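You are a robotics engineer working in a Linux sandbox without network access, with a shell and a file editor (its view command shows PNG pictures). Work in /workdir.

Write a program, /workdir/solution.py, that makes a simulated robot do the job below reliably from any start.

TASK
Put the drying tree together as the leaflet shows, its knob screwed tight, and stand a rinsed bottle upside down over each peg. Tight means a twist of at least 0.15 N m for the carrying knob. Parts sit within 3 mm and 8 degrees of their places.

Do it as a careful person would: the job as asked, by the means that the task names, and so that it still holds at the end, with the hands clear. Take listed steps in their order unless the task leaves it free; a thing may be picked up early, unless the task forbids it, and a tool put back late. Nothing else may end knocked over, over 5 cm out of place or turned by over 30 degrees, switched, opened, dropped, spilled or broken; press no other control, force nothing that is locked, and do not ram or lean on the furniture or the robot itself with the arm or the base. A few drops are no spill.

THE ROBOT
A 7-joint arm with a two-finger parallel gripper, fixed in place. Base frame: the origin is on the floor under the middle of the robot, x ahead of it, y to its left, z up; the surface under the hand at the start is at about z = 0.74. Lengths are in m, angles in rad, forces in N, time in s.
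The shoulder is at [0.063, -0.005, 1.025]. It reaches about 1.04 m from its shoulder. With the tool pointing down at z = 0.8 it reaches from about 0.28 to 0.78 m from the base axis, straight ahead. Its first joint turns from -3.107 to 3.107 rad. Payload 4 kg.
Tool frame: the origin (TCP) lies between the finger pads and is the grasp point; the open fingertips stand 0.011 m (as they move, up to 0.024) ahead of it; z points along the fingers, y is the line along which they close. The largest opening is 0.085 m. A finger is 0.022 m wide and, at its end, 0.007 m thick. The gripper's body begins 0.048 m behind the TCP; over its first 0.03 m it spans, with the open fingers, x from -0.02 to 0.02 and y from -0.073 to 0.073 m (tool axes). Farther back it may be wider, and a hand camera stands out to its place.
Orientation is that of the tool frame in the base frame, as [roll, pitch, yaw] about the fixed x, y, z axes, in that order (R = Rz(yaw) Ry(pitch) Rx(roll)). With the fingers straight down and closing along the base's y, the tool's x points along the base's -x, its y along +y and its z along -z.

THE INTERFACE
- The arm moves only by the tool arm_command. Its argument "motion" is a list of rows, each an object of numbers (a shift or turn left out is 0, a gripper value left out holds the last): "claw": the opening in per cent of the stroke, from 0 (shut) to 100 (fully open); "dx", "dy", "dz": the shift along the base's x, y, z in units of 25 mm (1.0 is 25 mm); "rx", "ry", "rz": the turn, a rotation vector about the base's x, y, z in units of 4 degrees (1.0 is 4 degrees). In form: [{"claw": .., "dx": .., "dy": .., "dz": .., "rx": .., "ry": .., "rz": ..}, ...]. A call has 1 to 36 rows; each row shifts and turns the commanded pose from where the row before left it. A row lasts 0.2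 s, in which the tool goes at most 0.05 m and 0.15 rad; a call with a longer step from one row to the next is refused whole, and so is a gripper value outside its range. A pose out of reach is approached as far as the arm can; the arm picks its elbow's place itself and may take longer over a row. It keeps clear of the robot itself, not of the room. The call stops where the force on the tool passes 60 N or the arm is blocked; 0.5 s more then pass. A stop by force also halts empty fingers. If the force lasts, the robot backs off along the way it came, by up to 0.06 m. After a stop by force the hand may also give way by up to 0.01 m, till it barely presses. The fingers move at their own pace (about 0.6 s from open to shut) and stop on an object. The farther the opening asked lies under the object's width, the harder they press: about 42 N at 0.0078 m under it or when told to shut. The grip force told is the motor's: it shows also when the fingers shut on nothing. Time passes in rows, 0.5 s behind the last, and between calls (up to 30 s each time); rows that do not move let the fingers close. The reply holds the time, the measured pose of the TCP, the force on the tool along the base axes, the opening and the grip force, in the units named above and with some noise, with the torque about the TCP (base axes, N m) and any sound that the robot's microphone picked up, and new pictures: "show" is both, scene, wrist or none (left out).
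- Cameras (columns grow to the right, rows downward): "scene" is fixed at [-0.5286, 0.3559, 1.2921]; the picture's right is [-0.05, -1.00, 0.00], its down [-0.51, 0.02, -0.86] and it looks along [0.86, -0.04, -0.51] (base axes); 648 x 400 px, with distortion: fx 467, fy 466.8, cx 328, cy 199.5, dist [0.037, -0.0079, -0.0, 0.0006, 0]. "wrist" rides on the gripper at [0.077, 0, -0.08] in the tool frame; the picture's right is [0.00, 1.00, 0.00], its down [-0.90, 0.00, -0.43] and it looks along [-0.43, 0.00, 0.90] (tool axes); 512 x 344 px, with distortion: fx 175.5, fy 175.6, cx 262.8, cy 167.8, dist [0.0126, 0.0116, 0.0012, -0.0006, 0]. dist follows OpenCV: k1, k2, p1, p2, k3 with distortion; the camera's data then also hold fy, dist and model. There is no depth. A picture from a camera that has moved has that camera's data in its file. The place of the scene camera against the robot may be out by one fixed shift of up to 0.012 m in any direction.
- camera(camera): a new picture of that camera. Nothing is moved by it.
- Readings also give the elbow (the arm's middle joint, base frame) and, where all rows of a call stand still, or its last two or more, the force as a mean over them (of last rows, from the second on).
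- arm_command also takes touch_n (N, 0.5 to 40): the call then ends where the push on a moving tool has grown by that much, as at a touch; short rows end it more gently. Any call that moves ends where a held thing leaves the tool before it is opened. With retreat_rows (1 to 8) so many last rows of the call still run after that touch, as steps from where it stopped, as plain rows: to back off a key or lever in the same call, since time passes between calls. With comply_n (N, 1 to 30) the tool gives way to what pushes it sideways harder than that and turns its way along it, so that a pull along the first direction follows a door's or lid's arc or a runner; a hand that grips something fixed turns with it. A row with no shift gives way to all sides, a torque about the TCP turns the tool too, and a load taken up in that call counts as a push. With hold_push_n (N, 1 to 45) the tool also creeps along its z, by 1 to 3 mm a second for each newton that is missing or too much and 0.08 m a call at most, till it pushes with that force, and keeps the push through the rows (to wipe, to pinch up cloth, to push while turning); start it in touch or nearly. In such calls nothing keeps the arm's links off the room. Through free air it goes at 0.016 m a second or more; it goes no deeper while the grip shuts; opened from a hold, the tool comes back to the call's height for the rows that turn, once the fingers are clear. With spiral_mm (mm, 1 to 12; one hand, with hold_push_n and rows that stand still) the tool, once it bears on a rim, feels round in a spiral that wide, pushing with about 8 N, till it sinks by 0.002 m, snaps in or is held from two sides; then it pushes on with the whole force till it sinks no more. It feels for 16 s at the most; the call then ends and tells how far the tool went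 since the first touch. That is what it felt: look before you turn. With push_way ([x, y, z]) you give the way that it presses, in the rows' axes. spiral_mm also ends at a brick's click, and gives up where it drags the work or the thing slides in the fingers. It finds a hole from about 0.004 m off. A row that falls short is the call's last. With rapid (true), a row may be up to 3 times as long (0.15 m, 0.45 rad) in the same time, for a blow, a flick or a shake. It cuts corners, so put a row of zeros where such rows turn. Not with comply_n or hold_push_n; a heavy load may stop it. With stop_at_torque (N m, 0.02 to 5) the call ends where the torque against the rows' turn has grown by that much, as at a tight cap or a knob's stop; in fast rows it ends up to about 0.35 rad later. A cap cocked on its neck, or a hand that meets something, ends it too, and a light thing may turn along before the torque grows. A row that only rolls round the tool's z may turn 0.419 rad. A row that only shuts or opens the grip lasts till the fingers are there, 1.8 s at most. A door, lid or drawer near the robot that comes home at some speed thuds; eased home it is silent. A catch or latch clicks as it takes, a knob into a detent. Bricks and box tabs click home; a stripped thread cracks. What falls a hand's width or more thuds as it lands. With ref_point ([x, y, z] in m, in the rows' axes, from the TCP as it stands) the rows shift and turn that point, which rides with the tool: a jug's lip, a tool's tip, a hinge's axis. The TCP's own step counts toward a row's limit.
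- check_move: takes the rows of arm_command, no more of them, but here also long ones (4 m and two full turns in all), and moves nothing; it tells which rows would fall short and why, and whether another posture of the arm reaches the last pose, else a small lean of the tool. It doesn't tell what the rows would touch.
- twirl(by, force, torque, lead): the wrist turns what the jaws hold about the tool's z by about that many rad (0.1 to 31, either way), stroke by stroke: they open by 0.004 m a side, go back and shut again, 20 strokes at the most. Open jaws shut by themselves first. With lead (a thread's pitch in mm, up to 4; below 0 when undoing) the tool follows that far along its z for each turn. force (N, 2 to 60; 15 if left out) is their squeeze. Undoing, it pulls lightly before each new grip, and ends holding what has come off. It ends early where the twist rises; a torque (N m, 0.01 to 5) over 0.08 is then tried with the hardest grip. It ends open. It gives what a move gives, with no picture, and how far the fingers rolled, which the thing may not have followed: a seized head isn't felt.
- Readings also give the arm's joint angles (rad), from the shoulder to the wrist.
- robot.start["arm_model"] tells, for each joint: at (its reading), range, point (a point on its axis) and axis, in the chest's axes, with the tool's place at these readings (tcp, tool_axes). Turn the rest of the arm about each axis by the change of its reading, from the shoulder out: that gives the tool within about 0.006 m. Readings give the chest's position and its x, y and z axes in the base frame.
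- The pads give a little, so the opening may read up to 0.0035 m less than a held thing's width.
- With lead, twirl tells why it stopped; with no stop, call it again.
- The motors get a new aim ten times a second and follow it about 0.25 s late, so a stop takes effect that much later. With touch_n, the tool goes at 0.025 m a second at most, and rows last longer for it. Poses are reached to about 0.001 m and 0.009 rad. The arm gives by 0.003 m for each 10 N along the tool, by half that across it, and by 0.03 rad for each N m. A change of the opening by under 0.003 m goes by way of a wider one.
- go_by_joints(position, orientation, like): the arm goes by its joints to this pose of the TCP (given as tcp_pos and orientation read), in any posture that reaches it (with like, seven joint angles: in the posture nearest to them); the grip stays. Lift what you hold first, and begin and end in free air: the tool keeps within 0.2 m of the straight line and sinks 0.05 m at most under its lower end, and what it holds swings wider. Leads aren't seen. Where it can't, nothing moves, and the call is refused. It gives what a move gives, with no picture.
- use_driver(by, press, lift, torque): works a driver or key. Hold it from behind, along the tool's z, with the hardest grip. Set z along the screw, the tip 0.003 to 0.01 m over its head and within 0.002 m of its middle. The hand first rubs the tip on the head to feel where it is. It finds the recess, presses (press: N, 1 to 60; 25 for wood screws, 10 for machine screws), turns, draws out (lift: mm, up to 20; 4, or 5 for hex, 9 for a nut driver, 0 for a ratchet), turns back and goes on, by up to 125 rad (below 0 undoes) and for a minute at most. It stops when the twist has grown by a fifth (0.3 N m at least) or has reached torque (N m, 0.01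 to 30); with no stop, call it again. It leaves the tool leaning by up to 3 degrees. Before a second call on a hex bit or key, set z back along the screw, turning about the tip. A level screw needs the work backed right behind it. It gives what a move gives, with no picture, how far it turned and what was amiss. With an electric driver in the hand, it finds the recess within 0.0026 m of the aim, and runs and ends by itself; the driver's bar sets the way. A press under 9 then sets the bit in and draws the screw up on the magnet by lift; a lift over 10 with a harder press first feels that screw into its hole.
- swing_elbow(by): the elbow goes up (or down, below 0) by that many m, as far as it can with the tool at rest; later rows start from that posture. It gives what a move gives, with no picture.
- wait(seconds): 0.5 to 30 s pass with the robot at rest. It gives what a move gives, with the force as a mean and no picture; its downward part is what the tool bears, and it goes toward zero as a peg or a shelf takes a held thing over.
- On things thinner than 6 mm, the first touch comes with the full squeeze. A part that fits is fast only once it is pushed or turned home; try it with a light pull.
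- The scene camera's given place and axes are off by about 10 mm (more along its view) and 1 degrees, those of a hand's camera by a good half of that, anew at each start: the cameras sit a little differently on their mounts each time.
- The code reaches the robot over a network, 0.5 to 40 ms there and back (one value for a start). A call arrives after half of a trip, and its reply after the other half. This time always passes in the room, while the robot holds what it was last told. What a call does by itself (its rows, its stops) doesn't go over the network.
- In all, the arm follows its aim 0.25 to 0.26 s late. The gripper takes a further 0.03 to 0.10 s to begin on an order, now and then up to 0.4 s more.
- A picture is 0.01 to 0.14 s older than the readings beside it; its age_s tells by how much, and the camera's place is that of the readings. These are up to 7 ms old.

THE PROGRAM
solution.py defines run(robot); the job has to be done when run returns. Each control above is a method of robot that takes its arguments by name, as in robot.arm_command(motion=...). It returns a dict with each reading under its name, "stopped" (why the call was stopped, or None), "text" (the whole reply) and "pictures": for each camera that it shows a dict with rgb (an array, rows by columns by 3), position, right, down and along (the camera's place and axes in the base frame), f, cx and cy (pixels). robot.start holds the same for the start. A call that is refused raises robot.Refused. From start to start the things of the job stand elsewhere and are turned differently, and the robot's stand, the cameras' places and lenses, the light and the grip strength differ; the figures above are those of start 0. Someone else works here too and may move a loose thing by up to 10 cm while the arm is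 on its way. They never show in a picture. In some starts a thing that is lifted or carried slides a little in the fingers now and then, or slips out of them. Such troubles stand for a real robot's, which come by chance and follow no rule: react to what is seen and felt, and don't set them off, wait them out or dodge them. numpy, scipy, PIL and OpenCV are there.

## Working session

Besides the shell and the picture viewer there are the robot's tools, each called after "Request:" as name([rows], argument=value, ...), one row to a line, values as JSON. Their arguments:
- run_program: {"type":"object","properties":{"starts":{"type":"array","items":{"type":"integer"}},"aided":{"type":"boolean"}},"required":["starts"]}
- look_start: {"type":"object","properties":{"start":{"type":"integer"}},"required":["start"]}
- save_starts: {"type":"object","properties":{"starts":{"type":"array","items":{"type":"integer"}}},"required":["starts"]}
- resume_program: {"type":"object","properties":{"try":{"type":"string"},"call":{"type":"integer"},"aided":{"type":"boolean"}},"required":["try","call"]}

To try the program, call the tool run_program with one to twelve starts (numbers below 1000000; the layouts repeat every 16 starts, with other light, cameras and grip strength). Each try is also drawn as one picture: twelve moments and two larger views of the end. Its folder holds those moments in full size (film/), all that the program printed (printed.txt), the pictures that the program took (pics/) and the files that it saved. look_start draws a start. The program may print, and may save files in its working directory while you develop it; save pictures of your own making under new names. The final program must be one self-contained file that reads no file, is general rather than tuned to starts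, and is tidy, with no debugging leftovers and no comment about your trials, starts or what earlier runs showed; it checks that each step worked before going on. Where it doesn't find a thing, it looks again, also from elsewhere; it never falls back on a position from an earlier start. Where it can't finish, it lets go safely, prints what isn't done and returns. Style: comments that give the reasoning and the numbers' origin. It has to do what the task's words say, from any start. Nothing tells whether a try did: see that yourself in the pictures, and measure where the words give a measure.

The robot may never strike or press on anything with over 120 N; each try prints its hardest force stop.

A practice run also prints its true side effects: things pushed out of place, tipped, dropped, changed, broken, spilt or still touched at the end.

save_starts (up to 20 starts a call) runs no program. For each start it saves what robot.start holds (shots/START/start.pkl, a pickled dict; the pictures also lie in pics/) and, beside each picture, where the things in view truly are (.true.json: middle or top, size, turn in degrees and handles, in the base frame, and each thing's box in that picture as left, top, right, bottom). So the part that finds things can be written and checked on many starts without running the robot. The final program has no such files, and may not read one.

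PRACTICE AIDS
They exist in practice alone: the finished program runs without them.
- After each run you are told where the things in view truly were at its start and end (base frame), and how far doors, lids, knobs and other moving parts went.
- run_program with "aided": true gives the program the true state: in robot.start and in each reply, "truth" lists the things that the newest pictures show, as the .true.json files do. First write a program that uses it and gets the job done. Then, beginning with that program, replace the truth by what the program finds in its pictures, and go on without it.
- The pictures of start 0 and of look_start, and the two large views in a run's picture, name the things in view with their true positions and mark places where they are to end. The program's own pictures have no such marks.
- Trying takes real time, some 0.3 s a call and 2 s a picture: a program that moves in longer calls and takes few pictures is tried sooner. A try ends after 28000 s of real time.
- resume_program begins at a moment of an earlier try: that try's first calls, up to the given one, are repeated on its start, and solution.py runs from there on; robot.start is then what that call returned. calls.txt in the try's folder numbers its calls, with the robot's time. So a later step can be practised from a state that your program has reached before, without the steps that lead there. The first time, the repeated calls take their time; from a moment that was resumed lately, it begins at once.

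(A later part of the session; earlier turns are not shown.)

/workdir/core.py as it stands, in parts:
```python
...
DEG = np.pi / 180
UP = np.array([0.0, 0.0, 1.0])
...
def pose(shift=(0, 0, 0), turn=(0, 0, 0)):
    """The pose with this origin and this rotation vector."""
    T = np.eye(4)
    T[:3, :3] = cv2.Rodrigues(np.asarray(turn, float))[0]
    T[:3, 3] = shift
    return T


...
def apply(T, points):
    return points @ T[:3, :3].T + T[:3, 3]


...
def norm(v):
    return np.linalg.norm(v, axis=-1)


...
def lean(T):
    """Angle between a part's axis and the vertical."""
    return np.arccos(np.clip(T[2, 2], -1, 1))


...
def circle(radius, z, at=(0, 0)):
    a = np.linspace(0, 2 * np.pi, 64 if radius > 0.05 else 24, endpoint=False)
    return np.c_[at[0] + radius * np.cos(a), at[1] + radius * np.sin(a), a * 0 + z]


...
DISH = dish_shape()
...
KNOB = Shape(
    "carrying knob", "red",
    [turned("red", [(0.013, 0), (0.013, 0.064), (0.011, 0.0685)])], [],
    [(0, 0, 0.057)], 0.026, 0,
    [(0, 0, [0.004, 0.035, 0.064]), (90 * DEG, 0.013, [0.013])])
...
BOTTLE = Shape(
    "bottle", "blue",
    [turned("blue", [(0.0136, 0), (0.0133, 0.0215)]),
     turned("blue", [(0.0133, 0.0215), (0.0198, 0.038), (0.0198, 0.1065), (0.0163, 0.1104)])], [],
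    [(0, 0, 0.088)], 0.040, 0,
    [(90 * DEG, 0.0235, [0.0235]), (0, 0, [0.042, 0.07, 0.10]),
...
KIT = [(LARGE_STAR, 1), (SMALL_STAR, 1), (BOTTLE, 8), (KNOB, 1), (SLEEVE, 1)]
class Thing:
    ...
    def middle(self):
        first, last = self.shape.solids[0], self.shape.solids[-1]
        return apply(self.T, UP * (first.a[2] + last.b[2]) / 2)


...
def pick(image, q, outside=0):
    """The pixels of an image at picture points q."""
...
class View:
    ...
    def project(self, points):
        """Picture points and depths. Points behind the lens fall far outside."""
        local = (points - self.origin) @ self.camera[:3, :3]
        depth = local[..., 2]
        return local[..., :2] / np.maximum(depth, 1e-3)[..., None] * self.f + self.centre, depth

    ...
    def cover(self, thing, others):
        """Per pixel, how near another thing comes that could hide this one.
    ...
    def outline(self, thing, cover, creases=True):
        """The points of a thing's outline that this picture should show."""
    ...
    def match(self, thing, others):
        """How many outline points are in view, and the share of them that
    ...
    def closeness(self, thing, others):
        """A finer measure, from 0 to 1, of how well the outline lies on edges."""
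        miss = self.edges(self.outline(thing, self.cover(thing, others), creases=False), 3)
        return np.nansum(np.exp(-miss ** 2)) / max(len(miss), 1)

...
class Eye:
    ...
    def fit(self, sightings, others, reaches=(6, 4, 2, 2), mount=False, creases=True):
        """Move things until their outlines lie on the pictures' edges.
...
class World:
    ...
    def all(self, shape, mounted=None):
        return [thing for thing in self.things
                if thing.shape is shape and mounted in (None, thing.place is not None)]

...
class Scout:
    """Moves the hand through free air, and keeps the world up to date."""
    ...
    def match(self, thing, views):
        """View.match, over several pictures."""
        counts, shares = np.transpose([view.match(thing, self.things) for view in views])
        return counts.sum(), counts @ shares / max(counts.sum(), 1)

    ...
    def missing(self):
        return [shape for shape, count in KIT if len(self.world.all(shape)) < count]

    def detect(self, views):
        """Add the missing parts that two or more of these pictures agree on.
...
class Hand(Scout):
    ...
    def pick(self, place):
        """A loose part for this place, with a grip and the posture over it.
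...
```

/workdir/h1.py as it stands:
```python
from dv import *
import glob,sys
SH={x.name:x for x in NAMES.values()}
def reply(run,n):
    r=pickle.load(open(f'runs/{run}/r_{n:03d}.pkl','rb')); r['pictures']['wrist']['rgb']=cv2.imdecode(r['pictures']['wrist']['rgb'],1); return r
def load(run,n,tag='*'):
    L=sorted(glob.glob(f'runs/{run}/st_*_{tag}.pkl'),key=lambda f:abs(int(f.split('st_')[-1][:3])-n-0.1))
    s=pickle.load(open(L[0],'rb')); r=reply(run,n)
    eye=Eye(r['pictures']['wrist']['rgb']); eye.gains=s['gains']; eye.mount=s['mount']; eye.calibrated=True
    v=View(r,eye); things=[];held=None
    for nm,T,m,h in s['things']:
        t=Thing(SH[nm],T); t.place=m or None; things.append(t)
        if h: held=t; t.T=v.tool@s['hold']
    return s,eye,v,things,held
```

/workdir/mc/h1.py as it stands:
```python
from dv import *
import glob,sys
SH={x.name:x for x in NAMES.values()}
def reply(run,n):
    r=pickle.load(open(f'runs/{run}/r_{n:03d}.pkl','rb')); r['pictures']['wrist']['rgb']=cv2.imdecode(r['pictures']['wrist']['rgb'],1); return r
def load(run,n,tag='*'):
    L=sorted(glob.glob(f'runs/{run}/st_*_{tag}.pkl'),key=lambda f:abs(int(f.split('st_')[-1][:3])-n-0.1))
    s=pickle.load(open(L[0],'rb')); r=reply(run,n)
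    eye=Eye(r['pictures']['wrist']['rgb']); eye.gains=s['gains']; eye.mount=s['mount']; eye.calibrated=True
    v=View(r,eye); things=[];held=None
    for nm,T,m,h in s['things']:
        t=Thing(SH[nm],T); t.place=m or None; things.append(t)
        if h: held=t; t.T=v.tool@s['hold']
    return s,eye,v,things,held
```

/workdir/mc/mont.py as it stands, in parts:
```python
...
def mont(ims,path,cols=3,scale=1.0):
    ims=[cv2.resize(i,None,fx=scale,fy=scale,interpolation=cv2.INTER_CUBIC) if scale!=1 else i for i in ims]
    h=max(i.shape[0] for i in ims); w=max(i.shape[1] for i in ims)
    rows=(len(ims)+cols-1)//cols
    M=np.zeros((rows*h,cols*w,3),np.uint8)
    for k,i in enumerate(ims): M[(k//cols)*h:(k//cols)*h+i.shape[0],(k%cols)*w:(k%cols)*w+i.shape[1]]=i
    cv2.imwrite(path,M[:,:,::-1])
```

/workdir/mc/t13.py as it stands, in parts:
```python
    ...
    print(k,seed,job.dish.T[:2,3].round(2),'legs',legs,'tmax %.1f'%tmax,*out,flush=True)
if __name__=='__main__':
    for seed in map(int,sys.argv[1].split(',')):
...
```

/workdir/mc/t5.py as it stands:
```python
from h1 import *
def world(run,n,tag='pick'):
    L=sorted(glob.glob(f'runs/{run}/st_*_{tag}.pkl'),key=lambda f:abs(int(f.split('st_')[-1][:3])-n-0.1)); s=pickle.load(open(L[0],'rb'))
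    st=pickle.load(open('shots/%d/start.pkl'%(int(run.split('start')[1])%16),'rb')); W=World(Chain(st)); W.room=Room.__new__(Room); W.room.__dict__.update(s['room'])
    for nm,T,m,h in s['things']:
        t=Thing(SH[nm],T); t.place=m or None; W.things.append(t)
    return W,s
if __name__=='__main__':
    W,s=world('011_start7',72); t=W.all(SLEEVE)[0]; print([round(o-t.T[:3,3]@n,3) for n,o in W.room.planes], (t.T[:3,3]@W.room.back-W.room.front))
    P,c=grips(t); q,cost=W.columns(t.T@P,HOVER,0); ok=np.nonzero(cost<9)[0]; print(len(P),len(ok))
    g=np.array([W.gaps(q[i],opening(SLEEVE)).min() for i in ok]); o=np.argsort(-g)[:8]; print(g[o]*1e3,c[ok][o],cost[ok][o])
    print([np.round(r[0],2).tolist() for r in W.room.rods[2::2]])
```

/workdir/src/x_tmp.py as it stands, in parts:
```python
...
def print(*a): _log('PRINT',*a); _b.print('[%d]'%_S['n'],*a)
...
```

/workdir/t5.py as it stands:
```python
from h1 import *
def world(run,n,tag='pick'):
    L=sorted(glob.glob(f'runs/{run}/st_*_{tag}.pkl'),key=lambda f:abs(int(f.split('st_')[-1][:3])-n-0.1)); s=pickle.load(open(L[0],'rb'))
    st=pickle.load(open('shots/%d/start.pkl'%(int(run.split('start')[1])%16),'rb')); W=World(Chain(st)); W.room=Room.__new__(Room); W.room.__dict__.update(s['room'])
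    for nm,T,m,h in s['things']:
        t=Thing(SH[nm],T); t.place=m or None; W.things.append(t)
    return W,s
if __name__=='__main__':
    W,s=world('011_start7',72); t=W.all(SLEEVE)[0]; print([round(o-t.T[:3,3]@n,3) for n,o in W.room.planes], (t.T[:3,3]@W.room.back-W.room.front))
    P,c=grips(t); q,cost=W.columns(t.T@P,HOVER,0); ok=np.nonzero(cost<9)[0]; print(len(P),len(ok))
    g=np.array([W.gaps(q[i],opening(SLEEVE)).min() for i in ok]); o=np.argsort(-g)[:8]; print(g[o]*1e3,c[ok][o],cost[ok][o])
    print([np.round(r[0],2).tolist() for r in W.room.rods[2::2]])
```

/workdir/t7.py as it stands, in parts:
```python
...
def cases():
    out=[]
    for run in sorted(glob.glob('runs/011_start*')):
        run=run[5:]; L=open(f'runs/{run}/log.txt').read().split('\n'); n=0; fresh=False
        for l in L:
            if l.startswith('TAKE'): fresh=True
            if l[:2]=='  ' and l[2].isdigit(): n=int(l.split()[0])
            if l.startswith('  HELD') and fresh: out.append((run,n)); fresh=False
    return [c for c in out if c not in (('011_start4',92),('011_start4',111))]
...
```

```bash
cd /workdir && for k in 0 2 3 5 8 10; do echo == $k; grep -E "DROPPED|TRUE" runs/013_start$k/log.txt | grep -v "90 *-\?[0-9]*$" | cut -c1-150 | head -12;  grep -E "TRUE (carry|spacer)" runs/013_start$k/log.txt; done; cat mont.py; cat m.py
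```

```text
== 0
DROPPED carrying knob [525.6 267.  774.7] None
TRUE carrying knob [0.534, 0.211, 0.753] 90 -159.0
DROPPED spacer sleeve [591.9 169.4 774.7] None
TRUE spacer sleeve [0.54, 0.228, 0.754] 90 25.0
DROPPED bottle [-30.4 600.  764. ] None
TRUE rinsed bottle [-0.027, 0.604, 0.764] 90 -46.0
TRUE rinsed bottle [0.011, 0.557, 0.764] 90 -46.0
TRUE rinsed bottle [0.053, 0.514, 0.764] 90 -46.0
TRUE rinsed bottle [0.095, 0.471, 0.764] 90 -46.0
TRUE rinsed bottle [0.408, 0.157, 0.764] 90 -36.0
TRUE rinsed bottle [0.457, 0.122, 0.764] 90 -36.0
TRUE rinsed bottle [0.505, 0.086, 0.764] 90 -36.0
TRUE carrying knob [0.534, 0.211, 0.753] 90 -159.0
TRUE spacer sleeve [0.54, 0.228, 0.754] 90 25.0
== 2
DROPPED carrying knob [679.  120.2 774.4] None
TRUE carrying knob [0.619, 0.02, 0.755] 87 -126.0
DROPPED spacer sleeve [580.2  58.4 774.8] None
TRUE spacer sleeve [0.536, 0.023, 0.754] 90 -9.0
DROPPED bottle [370.2 468.1 763.4] None
TRUE rinsed bottle [0.379, 0.448, 0.768] 90 -87.0
TRUE rinsed bottle [0.374, 0.408, 0.764] 90 -87.0
TRUE rinsed bottle [0.377, 0.348, 0.764] 90 -87.0
TRUE rinsed bottle [0.38, 0.289, 0.764] 90 -87.0
TRUE rinsed bottle [0.376, -0.157, 0.764] 90 -72.0
TRUE rinsed bottle [0.394, -0.214, 0.764] 90 -72.0
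TRUE rinsed bottle [0.413, -0.271, 0.764] 90 -72.0
TRUE carrying knob [0.619, 0.02, 0.755] 87 -126.0
TRUE spacer sleeve [0.536, 0.023, 0.754] 90 -9.0
== 3
DROPPED carrying knob [424.6 479.9 774.7] thud
TRUE carrying knob [0.365, 0.394, 0.766] 100 -49.0
DROPPED spacer sleeve [475.2 295.4 775.1] None
TRUE spacer sleeve [0.384, 0.287, 0.769] 103 8.0
DROPPED bottle [ 41.7 590.4 763.7] None
TRUE rinsed bottle [0.056, 0.574, 0.768] 90 -46.0
TRUE rinsed bottle [0.084, 0.547, 0.764] 90 -46.0
TRUE rinsed bottle [0.125, 0.503, 0.764] 90 -46.0
TRUE rinsed bottle [0.166, 0.46, 0.764] 90 -46.0
TRUE rinsed bottle [0.434, 0.193, 0.764] 90 -47.0
TRUE rinsed bottle [0.474, 0.149, 0.764] 90 -47.0
TRUE rinsed bottle [0.515, 0.105, 0.764] 90 -47.0
TRUE carrying knob [0.365, 0.394, 0.766] 100 -49.0
TRUE spacer sleeve [0.384, 0.287, 0.769] 103 8.0
== 5
DROPPED carrying knob [ 506.2 -249.4  774.4] None
TRUE carrying knob [0.531, -0.327, 0.753] 90 -14.0
DROPPED spacer sleeve [605.4 -11.6 774.4] None
TRUE spacer sleeve [0.615, 0.052, 0.754] 90 -23.0
DROPPED bottle [384.5 400.9 762.3] None
TRUE rinsed bottle [0.389, 0.378, 0.768] 90 -100.0
TRUE rinsed bottle [0.375, 0.341, 0.764] 90 -100.0
TRUE rinsed bottle [0.365, 0.282, 0.764] 90 -100.0
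TRUE rinsed bottle [0.355, 0.223, 0.764] 90 -100.0
TRUE rinsed bottle [0.386, -0.19, 0.764] 90 -88.0
TRUE rinsed bottle [0.389, -0.25, 0.764] 90 -88.0
TRUE rinsed bottle [0.391, -0.31, 0.764] 90 -88.0
TRUE carrying knob [0.531, -0.327, 0.753] 90 -14.0
TRUE spacer sleeve [0.615, 0.052, 0.754] 90 -23.0
== 8
DROPPED carrying knob [399.1 524.4 775.3] None
TRUE carrying knob [0.337, 0.599, 0.753] 90 113.0
DROPPED spacer sleeve [487.8 331.9 774.5] None
TRUE spacer sleeve [0.429, 0.329, 0.758] 83 -98.0
DROPPED bottle [ 39.3 632.9 763.5] None
TRUE rinsed bottle [0.054, 0.618, 0.768] 90 -50.0
TRUE rinsed bottle [0.08, 0.587, 0.764] 90 -50.0
TRUE rinsed bottle [0.119, 0.542, 0.764] 90 -49.0
TRUE rinsed bottle [0.158, 0.496, 0.764] 90 -49.0
TRUE rinsed bottle [0.404, 0.23, 0.764] 90 -45.0
TRUE rinsed bottle [0.45, 0.192, 0.764] 90 -45.0
TRUE rinsed bottle [0.493, 0.15, 0.764] 90 -45.0
TRUE carrying knob [0.337, 0.599, 0.753] 90 113.0
TRUE spacer sleeve [0.429, 0.329, 0.758] 83 -98.0
== 10
DROPPED carrying knob [442.4 483.9 775.2] thud
TRUE carrying knob [0.415, 0.428, 0.753] 90 28.0
DROPPED bottle [ -9.9 640.6 764.1] None
TRUE rinsed bottle [-0.01, 0.641, 0.764] 90 -57.0
TRUE rinsed bottle [0.024, 0.591, 0.764] 90 -56.0
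TRUE rinsed bottle [0.057, 0.542, 0.764] 90 -56.0
TRUE rinsed bottle [0.091, 0.492, 0.764] 90 -56.0
TRUE rinsed bottle [0.409, 0.182, 0.764] 90 -45.0
TRUE rinsed bottle [0.451, 0.14, 0.764] 90 -45.0
TRUE rinsed bottle [0.493, 0.098, 0.764] 90 -45.0
TRUE rinsed bottle [0.536, 0.055, 0.764] 90 -45.0
DROPPED small peg star [308.  627.7 771.7] None
TRUE carrying knob [0.415, 0.428, 0.753] 90 28.0
import sys,pickle,numpy as np,cv2
def mont(ims,path,cols=3,scale=1.0):
    ims=[cv2.resize(i,None,fx=scale,fy=scale,interpolation=cv2.INTER_CUBIC) if scale!=1 else i for i in ims]
    h=max(i.shape[0] for i in ims); w=max(i.shape[1] for i in ims)
    rows=(len(ims)+cols-1)//cols
    M=np.zeros((rows*h,cols*w,3),np.uint8)
    for k,i in enumerate(ims): M[(k//cols)*h:(k//cols)*h+i.shape[0],(k%cols)*w:(k%cols)*w+i.shape[1]]=i
    cv2.imwrite(path,M[:,:,::-1])
# python3 m.py run cols scale calls...
from h1 import *
ims=[]
for n in sys.argv[4:]:
    s,eye,v,things,held=load(sys.argv[1],int(n)); im=draw(v,things,hand=False); cv2.putText(im,n,(20,30),0,1,(0,255,255),2); ims.append(im)
mont(ims,'v/m1.png',int(sys.argv[2]),float(sys.argv[3]))
```

```bash
cd /workdir && cat > t14.py <<'EOF'
from h1 import *
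import re
def drops(run):
    "list of (name, call numbers of following pictures)"
    out=[]
    for l in open(f'runs/{run}/log.txt'):
        if l.startswith('DROPPED'): out.append((' '.join(l.split('[')[0].split()[1:]),[]))
        elif l.startswith('TAKE'): out.append((None,[]))
        elif out and ' pic ' in l: out[-1][1].append(int(l.split()[0]))
    return [o for o in out if o[0]]
if __name__=='__main__':
  ims=[]
  for k in (0,2,3,5,8,10):
    run=f'013_start{k}'; D=drops(run); row=[]
    for nm,ns in D[:2]:
        for n in ns[:3]:
            s,eye,v,things,held=load(run,n,'pick'); r=reply(run,n)
            u=[u for u in r['truth'] if u['name']==nm]
            im=np.zeros((192,192,3),np.uint8)
            if u:
                q=v.project(np.array(u[0]['centre']))[0]; im=cv2.resize(cv2.getRectSubPix(np.clip(v.rgb,0,255).astype(np.uint8),(64,64),tuple(map(float,q))),(192,192),interpolation=cv2.INTER_CUBIC)
            row.append(im)
    ims+=row+[np.zeros((192,192,3),np.uint8)]*(6-len(row))
  mont(ims,'v/m1.png',6)
EOF
python3 t14.py; cat mc/o2.txt | awk 'NF>8'
```

```text
7 2 [0.42 0.4 ] legs 48 tmax 3.1
```

View /workdir/v/m1.png

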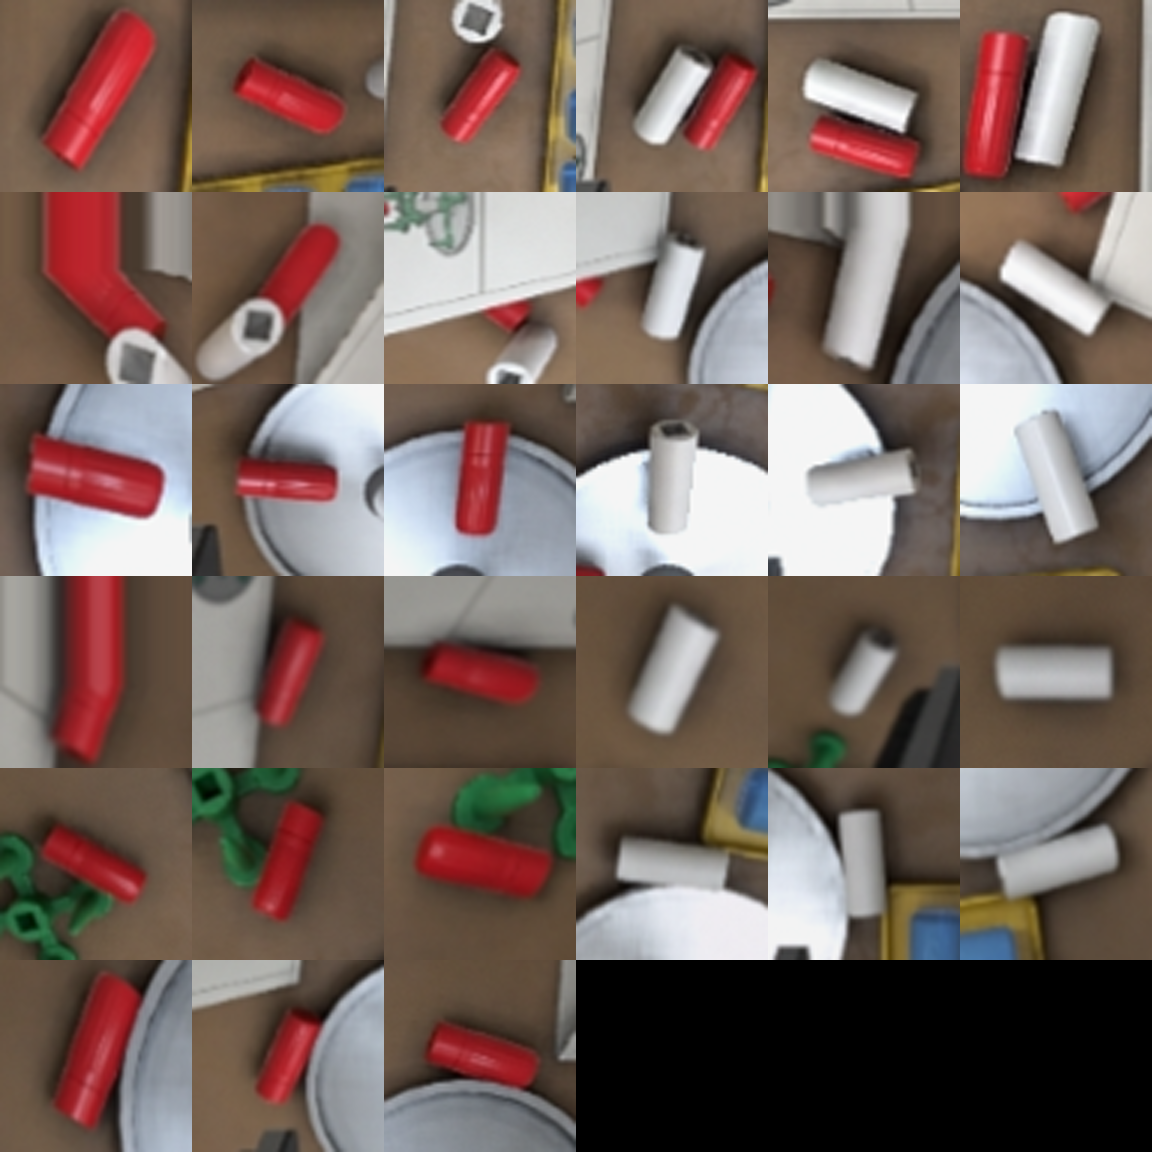

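```bash
cd /workdir && cat > t15.py <<'EOF'
from h1 import *
c=[]
for run in ('012_start4','012_start18','012_start24','012_start43'):
  best=[]
  for f in sorted(glob.glob(f'runs/{run}/st_*_held.pkl'))[12:]:
    n=int(f.split('st_')[-1][:3]); s,eye,v,things,held=load(run,n,'held'); k=[t for t in things if t.shape is KNOB][0]
    top=apply(k.T,UP*.06); d=v.origin-top; q=v.project(top)[0]
    line=v.outline(k,v.cover(k,things),False)
    if len(line.points)>60 and pick(v.open,q[None])[0]: best.append((abs(d[2])/norm(d)+norm(d)*2,n,v,k,things))
  best.sort(key=lambda b:b[0]); _,n,v,k,things=best[0]; print(run,n,best[0][0])
  # rectified view on the plane through the axis, facing the camera
  d=v.origin-k.T[:3,3]; d[2]=0; d/=norm(d); e=np.cross(UP,d)
  X,Z=np.meshgrid(np.arange(-.025,.025,.00015),np.arange(.08,-.01,-.00015))
  q=v.project(k.T[:3,3]+X[...,None]*e+Z[...,None]*UP)[0].astype(np.float32)
  im=np.clip(cv2.remap(v.rgb,q,None,cv2.INTER_CUBIC),0,255).astype(np.uint8).copy()
  for r,z in [(0.013,0),(0.013,.064),(.011,.0685),(0,.0685)]:
    for sg in (1,-1): cv2.circle(im,(int((sg*r+.025)/.00015),int((.08-z)/.00015)),2,(0,255,255),-1)
  c.append(im)
mont(c,'v/m1.png',4,.9)
EOF
python3 t15.py
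```

```text
012_start4 212 0.33571275337528367
012_start18 274 0.3828980660484197
012_start24 237 0.5112189708170283
012_start43 286 0.3354407305420115
```

View /workdir/v/m1.png

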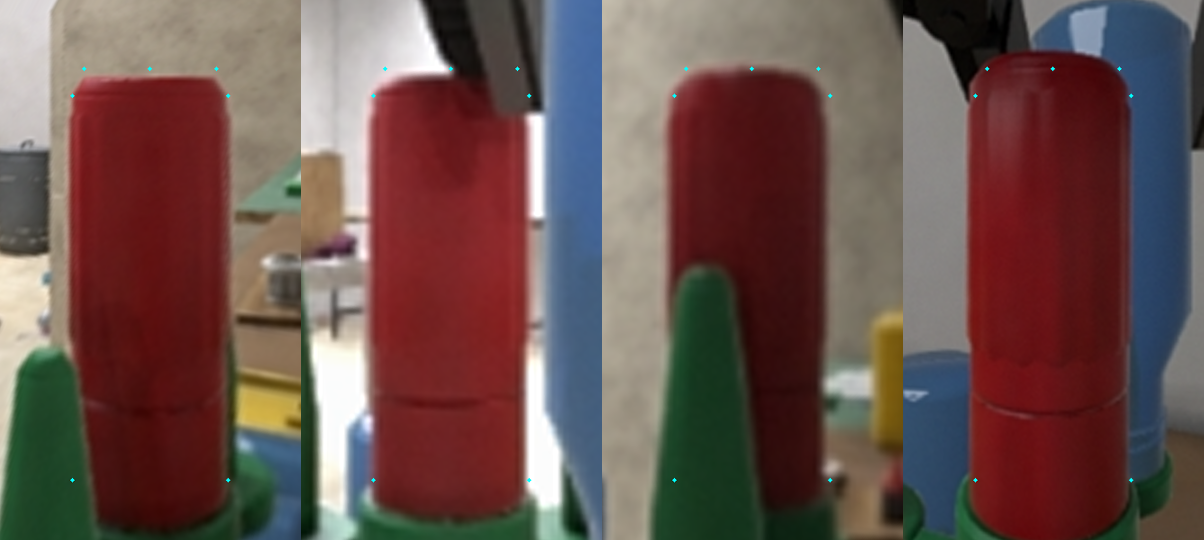

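```bash
cd /workdir && cat > t16.py <<'EOF'
from t14 import *
from t5 import world
def scout(run,ns):
    W,s=world(run,ns[0]-6)
    sc=Scout.__new__(Scout); sc.world=W; sc.things=W.things; sc.dish=W.all(DISH)[0]
    V=[load(run,n,'pick')[2] for n in ns]; sc.eye=V[0].eye
    for v in V: v.eye=sc.eye
    return sc,V,reply(run,ns[-1])['truth']
if __name__=='__main__':
  ims=[]
  for k in (0,2,3,5,8,10):
    run=f'013_start{k}'
    for nm,ns in drops(run):
        sc,V,tr=scout(run,ns); sh=SH[nm]
        for t in [t for t in sc.things if t.shape is sh and (sh is not BOTTLE or min(norm(t.middle()-u['centre']) for u in tr if NAMES.get(u['name']) is sh)>.004)]: sc.things.remove(t)
        old=list(sc.things); sc.missing=lambda sh=sh,sc=sc:[s for s,c in KIT if s is sh and len(sc.world.all(s))<c]; sc.detect(V)
        new=[t for t in sc.things if t not in old]; out=[]
        for t in new:
            u=min((u for u in tr if NAMES.get(u['name']) is sh),key=lambda u:norm(t.middle()-u['centre']))
            out.append(f"{(t.middle()-u['centre'])*1e3} lean {lean(t.T)/DEG:.0f}/{u['tilt']}")
            if sh is KNOB:
                was=t.T; res=[]
                for T in (was,was@pose((0,0,.0685),(np.pi,0,0))):
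                    row=[]
                    for v in V:
                        t.T=T; sc.eye.fit([(t,[v],(.003,.003,.003,.03,.03,.05))],sc.things,(3,2,2,2)); row.append(v.closeness(t,sc.things))
                    res.append(row)
                t.T=was; out.append(str(np.subtract(*res).round(3)))
                v=max(V,key=lambda v:v.match(t,sc.things)[0]); q=v.project(t.middle())[0]; im=cv2.resize(cv2.getRectSubPix(np.clip(v.rgb,0,255).astype(np.uint8),(64,64),tuple(map(float,q))),(192,192),interpolation=cv2.INTER_CUBIC)
                cv2.circle(im,tuple(((v.project(apply(t.T,UP*.08))[0]-q)*3+96).astype(int)),4,(0,255,255),-1); ims.append(im)
        print(k,nm,'missing' if sc.missing() else '',out)
  mont(ims,'v/m1.png',6)
EOF
python3 t16.py
```

```text
0 carrying knob  ['[-0.34 -0.51 -0.17] lean 90/90', '[-0.05 -0.04  0.02]']
0 spacer sleeve  ['[-0.54  0.17 -0.38] lean 90/90']
0 bottle  ['[-0.96 -0.51 -0.82] lean 90/90']
0 small peg star  ['[ 0.19 -0.43 -0.01] lean 0/0']
0 bottle  ['[-0.93 -0.59 -0.71] lean 90/90', '[-0.78 -2.05 -3.25] lean 90/90']
2 carrying knob  ['[ 0.8  -1.08 -2.  ] lean 90/87', '[ 0.03  0.04 -0.01]']
2 spacer sleeve  ['[-0.66 -0.83  0.19] lean 90/90']
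2 bottle  ['[-1.29 -0.1  -3.38] lean 90/90']
2 small peg star  ['[-0.23 -0.56  0.01] lean 0/0']
3 carrying knob  ['[0.76 0.38 0.39] lean 94/100', '[0.06 0.02 0.03]']
3 spacer sleeve missing []
3 bottle  ['[-0.97 -0.44 -3.24] lean 90/90']
3 small peg star  ['[0.28 0.79 0.01] lean 0/0']
5 carrying knob  ['[-1.47 -0.18  1.02] lean 78/90', '[0.   0.04 0.02]']
5 spacer sleeve  ['[-0.45  0.15 -0.01] lean 90/90']
5 bottle  ['[-0.41  0.4  -3.6 ] lean 90/90']
5 small peg star  ['[ 0.    0.31 -0.01] lean 0/0']
5 bottle missing ['[-0.54  0.29 -1.78] lean 90/90']
8 carrying knob  ['[-0.88  1.    0.02] lean 90/90', '[-0.01  0.01  0.04]']
8 spacer sleeve  ['[-0.58  0.81 -2.98] lean 90/83']
8 bottle  ['[-0.77 -0.68 -3.37] lean 90/90', '[-0.16 -1.61 -0.59] lean 90/90']
10 carrying knob  ['[-0.11 -0.74 -0.02] lean 90/90', '[0.01 0.01 0.05]']
10 bottle  ['[-0.71 -0.43 -1.25] lean 90/90']
10 small peg star  ['[-0.24  0.3   0.02] lean 0/0']
10 bottle  ['[-0.39 -0.22 -1.24] lean 90/90', '[-0.83 -1.41 -3.8 ] lean 90/91']
```

View /workdir/v/m1.png

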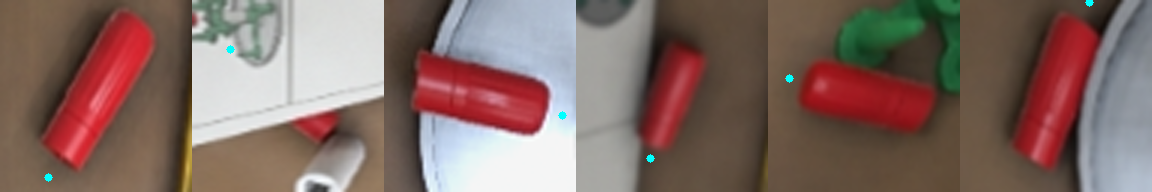

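```bash
cd /workdir && for f in runs/01[12]_*/log.txt; do grep -A14 TIGHTEN $f | grep twirl | grep -oE "rolled:[0-9.]+" | cut -d: -f2 | tr '\n' ' '; grep -A18 TIGHTEN $f | grep "TRACK carry" | cut -c1-120; done 2>/dev/null | grep . ; cat mc/o2.txt | awk '{print}' | grep -E "\.$|@| \. " ; wc -l mc/o2.txt
```

```text
17.802 12.566 7.4   TRACK carryi [0.3 0.  1.9] lean 0.1/0 55/0.85 off [ 0.4 -0.1 -5.1]
17.279 15.708 4.712   TRACK carryi [ 0.8 -0.7  1.5] lean 0.1/0 53/0.94 off [ 0.1 -0.1 -5.4]
14.312 12.566 10.996   TRACK carryi [-0.6 -0.   1. ] lean 0.3/0 58/0.91 off [ 0.2 -0.2 -6. ]
16.057 15.708 5.62   TRACK carryi [ 0.4 -0.9  1.4] lean 0.3/0 57/0.91 off [-0.2 -0.5 -5.7]
15.359 12.566 7.103 2.81   TRACK carryi [-0.3  0.1  1. ] lean 0.2/0 51/0.65 off [-0.2  0.1 -6.1]
16.755 12.566 8.29   TRACK carryi [-1.  -0.7  1.1] lean 0.4/0 51/0.98 off [-0.  -0.3 -5.8]
16.249 14.312 7.418   TRACK carryi [-0.3  0.   2.1] lean 0.3/0 62/0.94 off [ 0.4  0.4 -4.6]
15.01 15.533 7.4   TRACK carryi [-0.1  0.6  1.1] lean 0.2/0 55/0.85 off [ 0.1  0.4 -6. ]
17.279 13.614 6.964   TRACK carryi [-0.2 -0.5  2.1] lean 0.2/0 54/0.94 off [ 0.2 -0.4 -4.9]
16.755 9.425 9.425 2.077   TRACK carryi [0.  0.2 1.3] lean 0.4/0 61/0.92 off [-0.  -0.4 -6. ]
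15.184 15.708 6.964   TRACK carryi [ 1.  -0.6  0.8] lean 0.3/0 56/0.89 off [-0.1  0.3 -6.2]
17.977 12.566 7.854   TRACK carryi [0.9 0.1 1.7] lean 0.3/0 60/0.82 off [ 0.5 -0.2 -5.2]
17.977 15.708 4.433   TRACK carryi [-0.2 -1.1  1. ] lean 0.1/0 58/0.95 off [-0.2 -0.3 -5.8]
17.104 15.708 5.149   TRACK carryi [ 1.2 -0.9  1.8] lean 0.3/0 57/0.91 off [ 0.4 -0.5 -5. ]
15.882 15.708 6.51   TRACK carryi [-0.4  0.3  0.8] lean 0.2/0 55/0.93 off [-0.2  0.  -6.3]
17.977 16.232 3.805   TRACK carryi [-0.1  0.3  1. ] lean 0.1/0 61/1.00 off [ 0.2  0.2 -5.8]
16.232 12.566 9.442   TRACK carryi [-0.  -0.   1.5] lean 0.3/0 49/0.94 off [-0.  -0.1 -5.5]
17.279 12.566 8.29   TRACK carryi [-0.8 -0.1  1.7] lean 0.3/0 57/0.98 off [ 0.2 -0.4 -5.3]
20 mc/o2.txt
```

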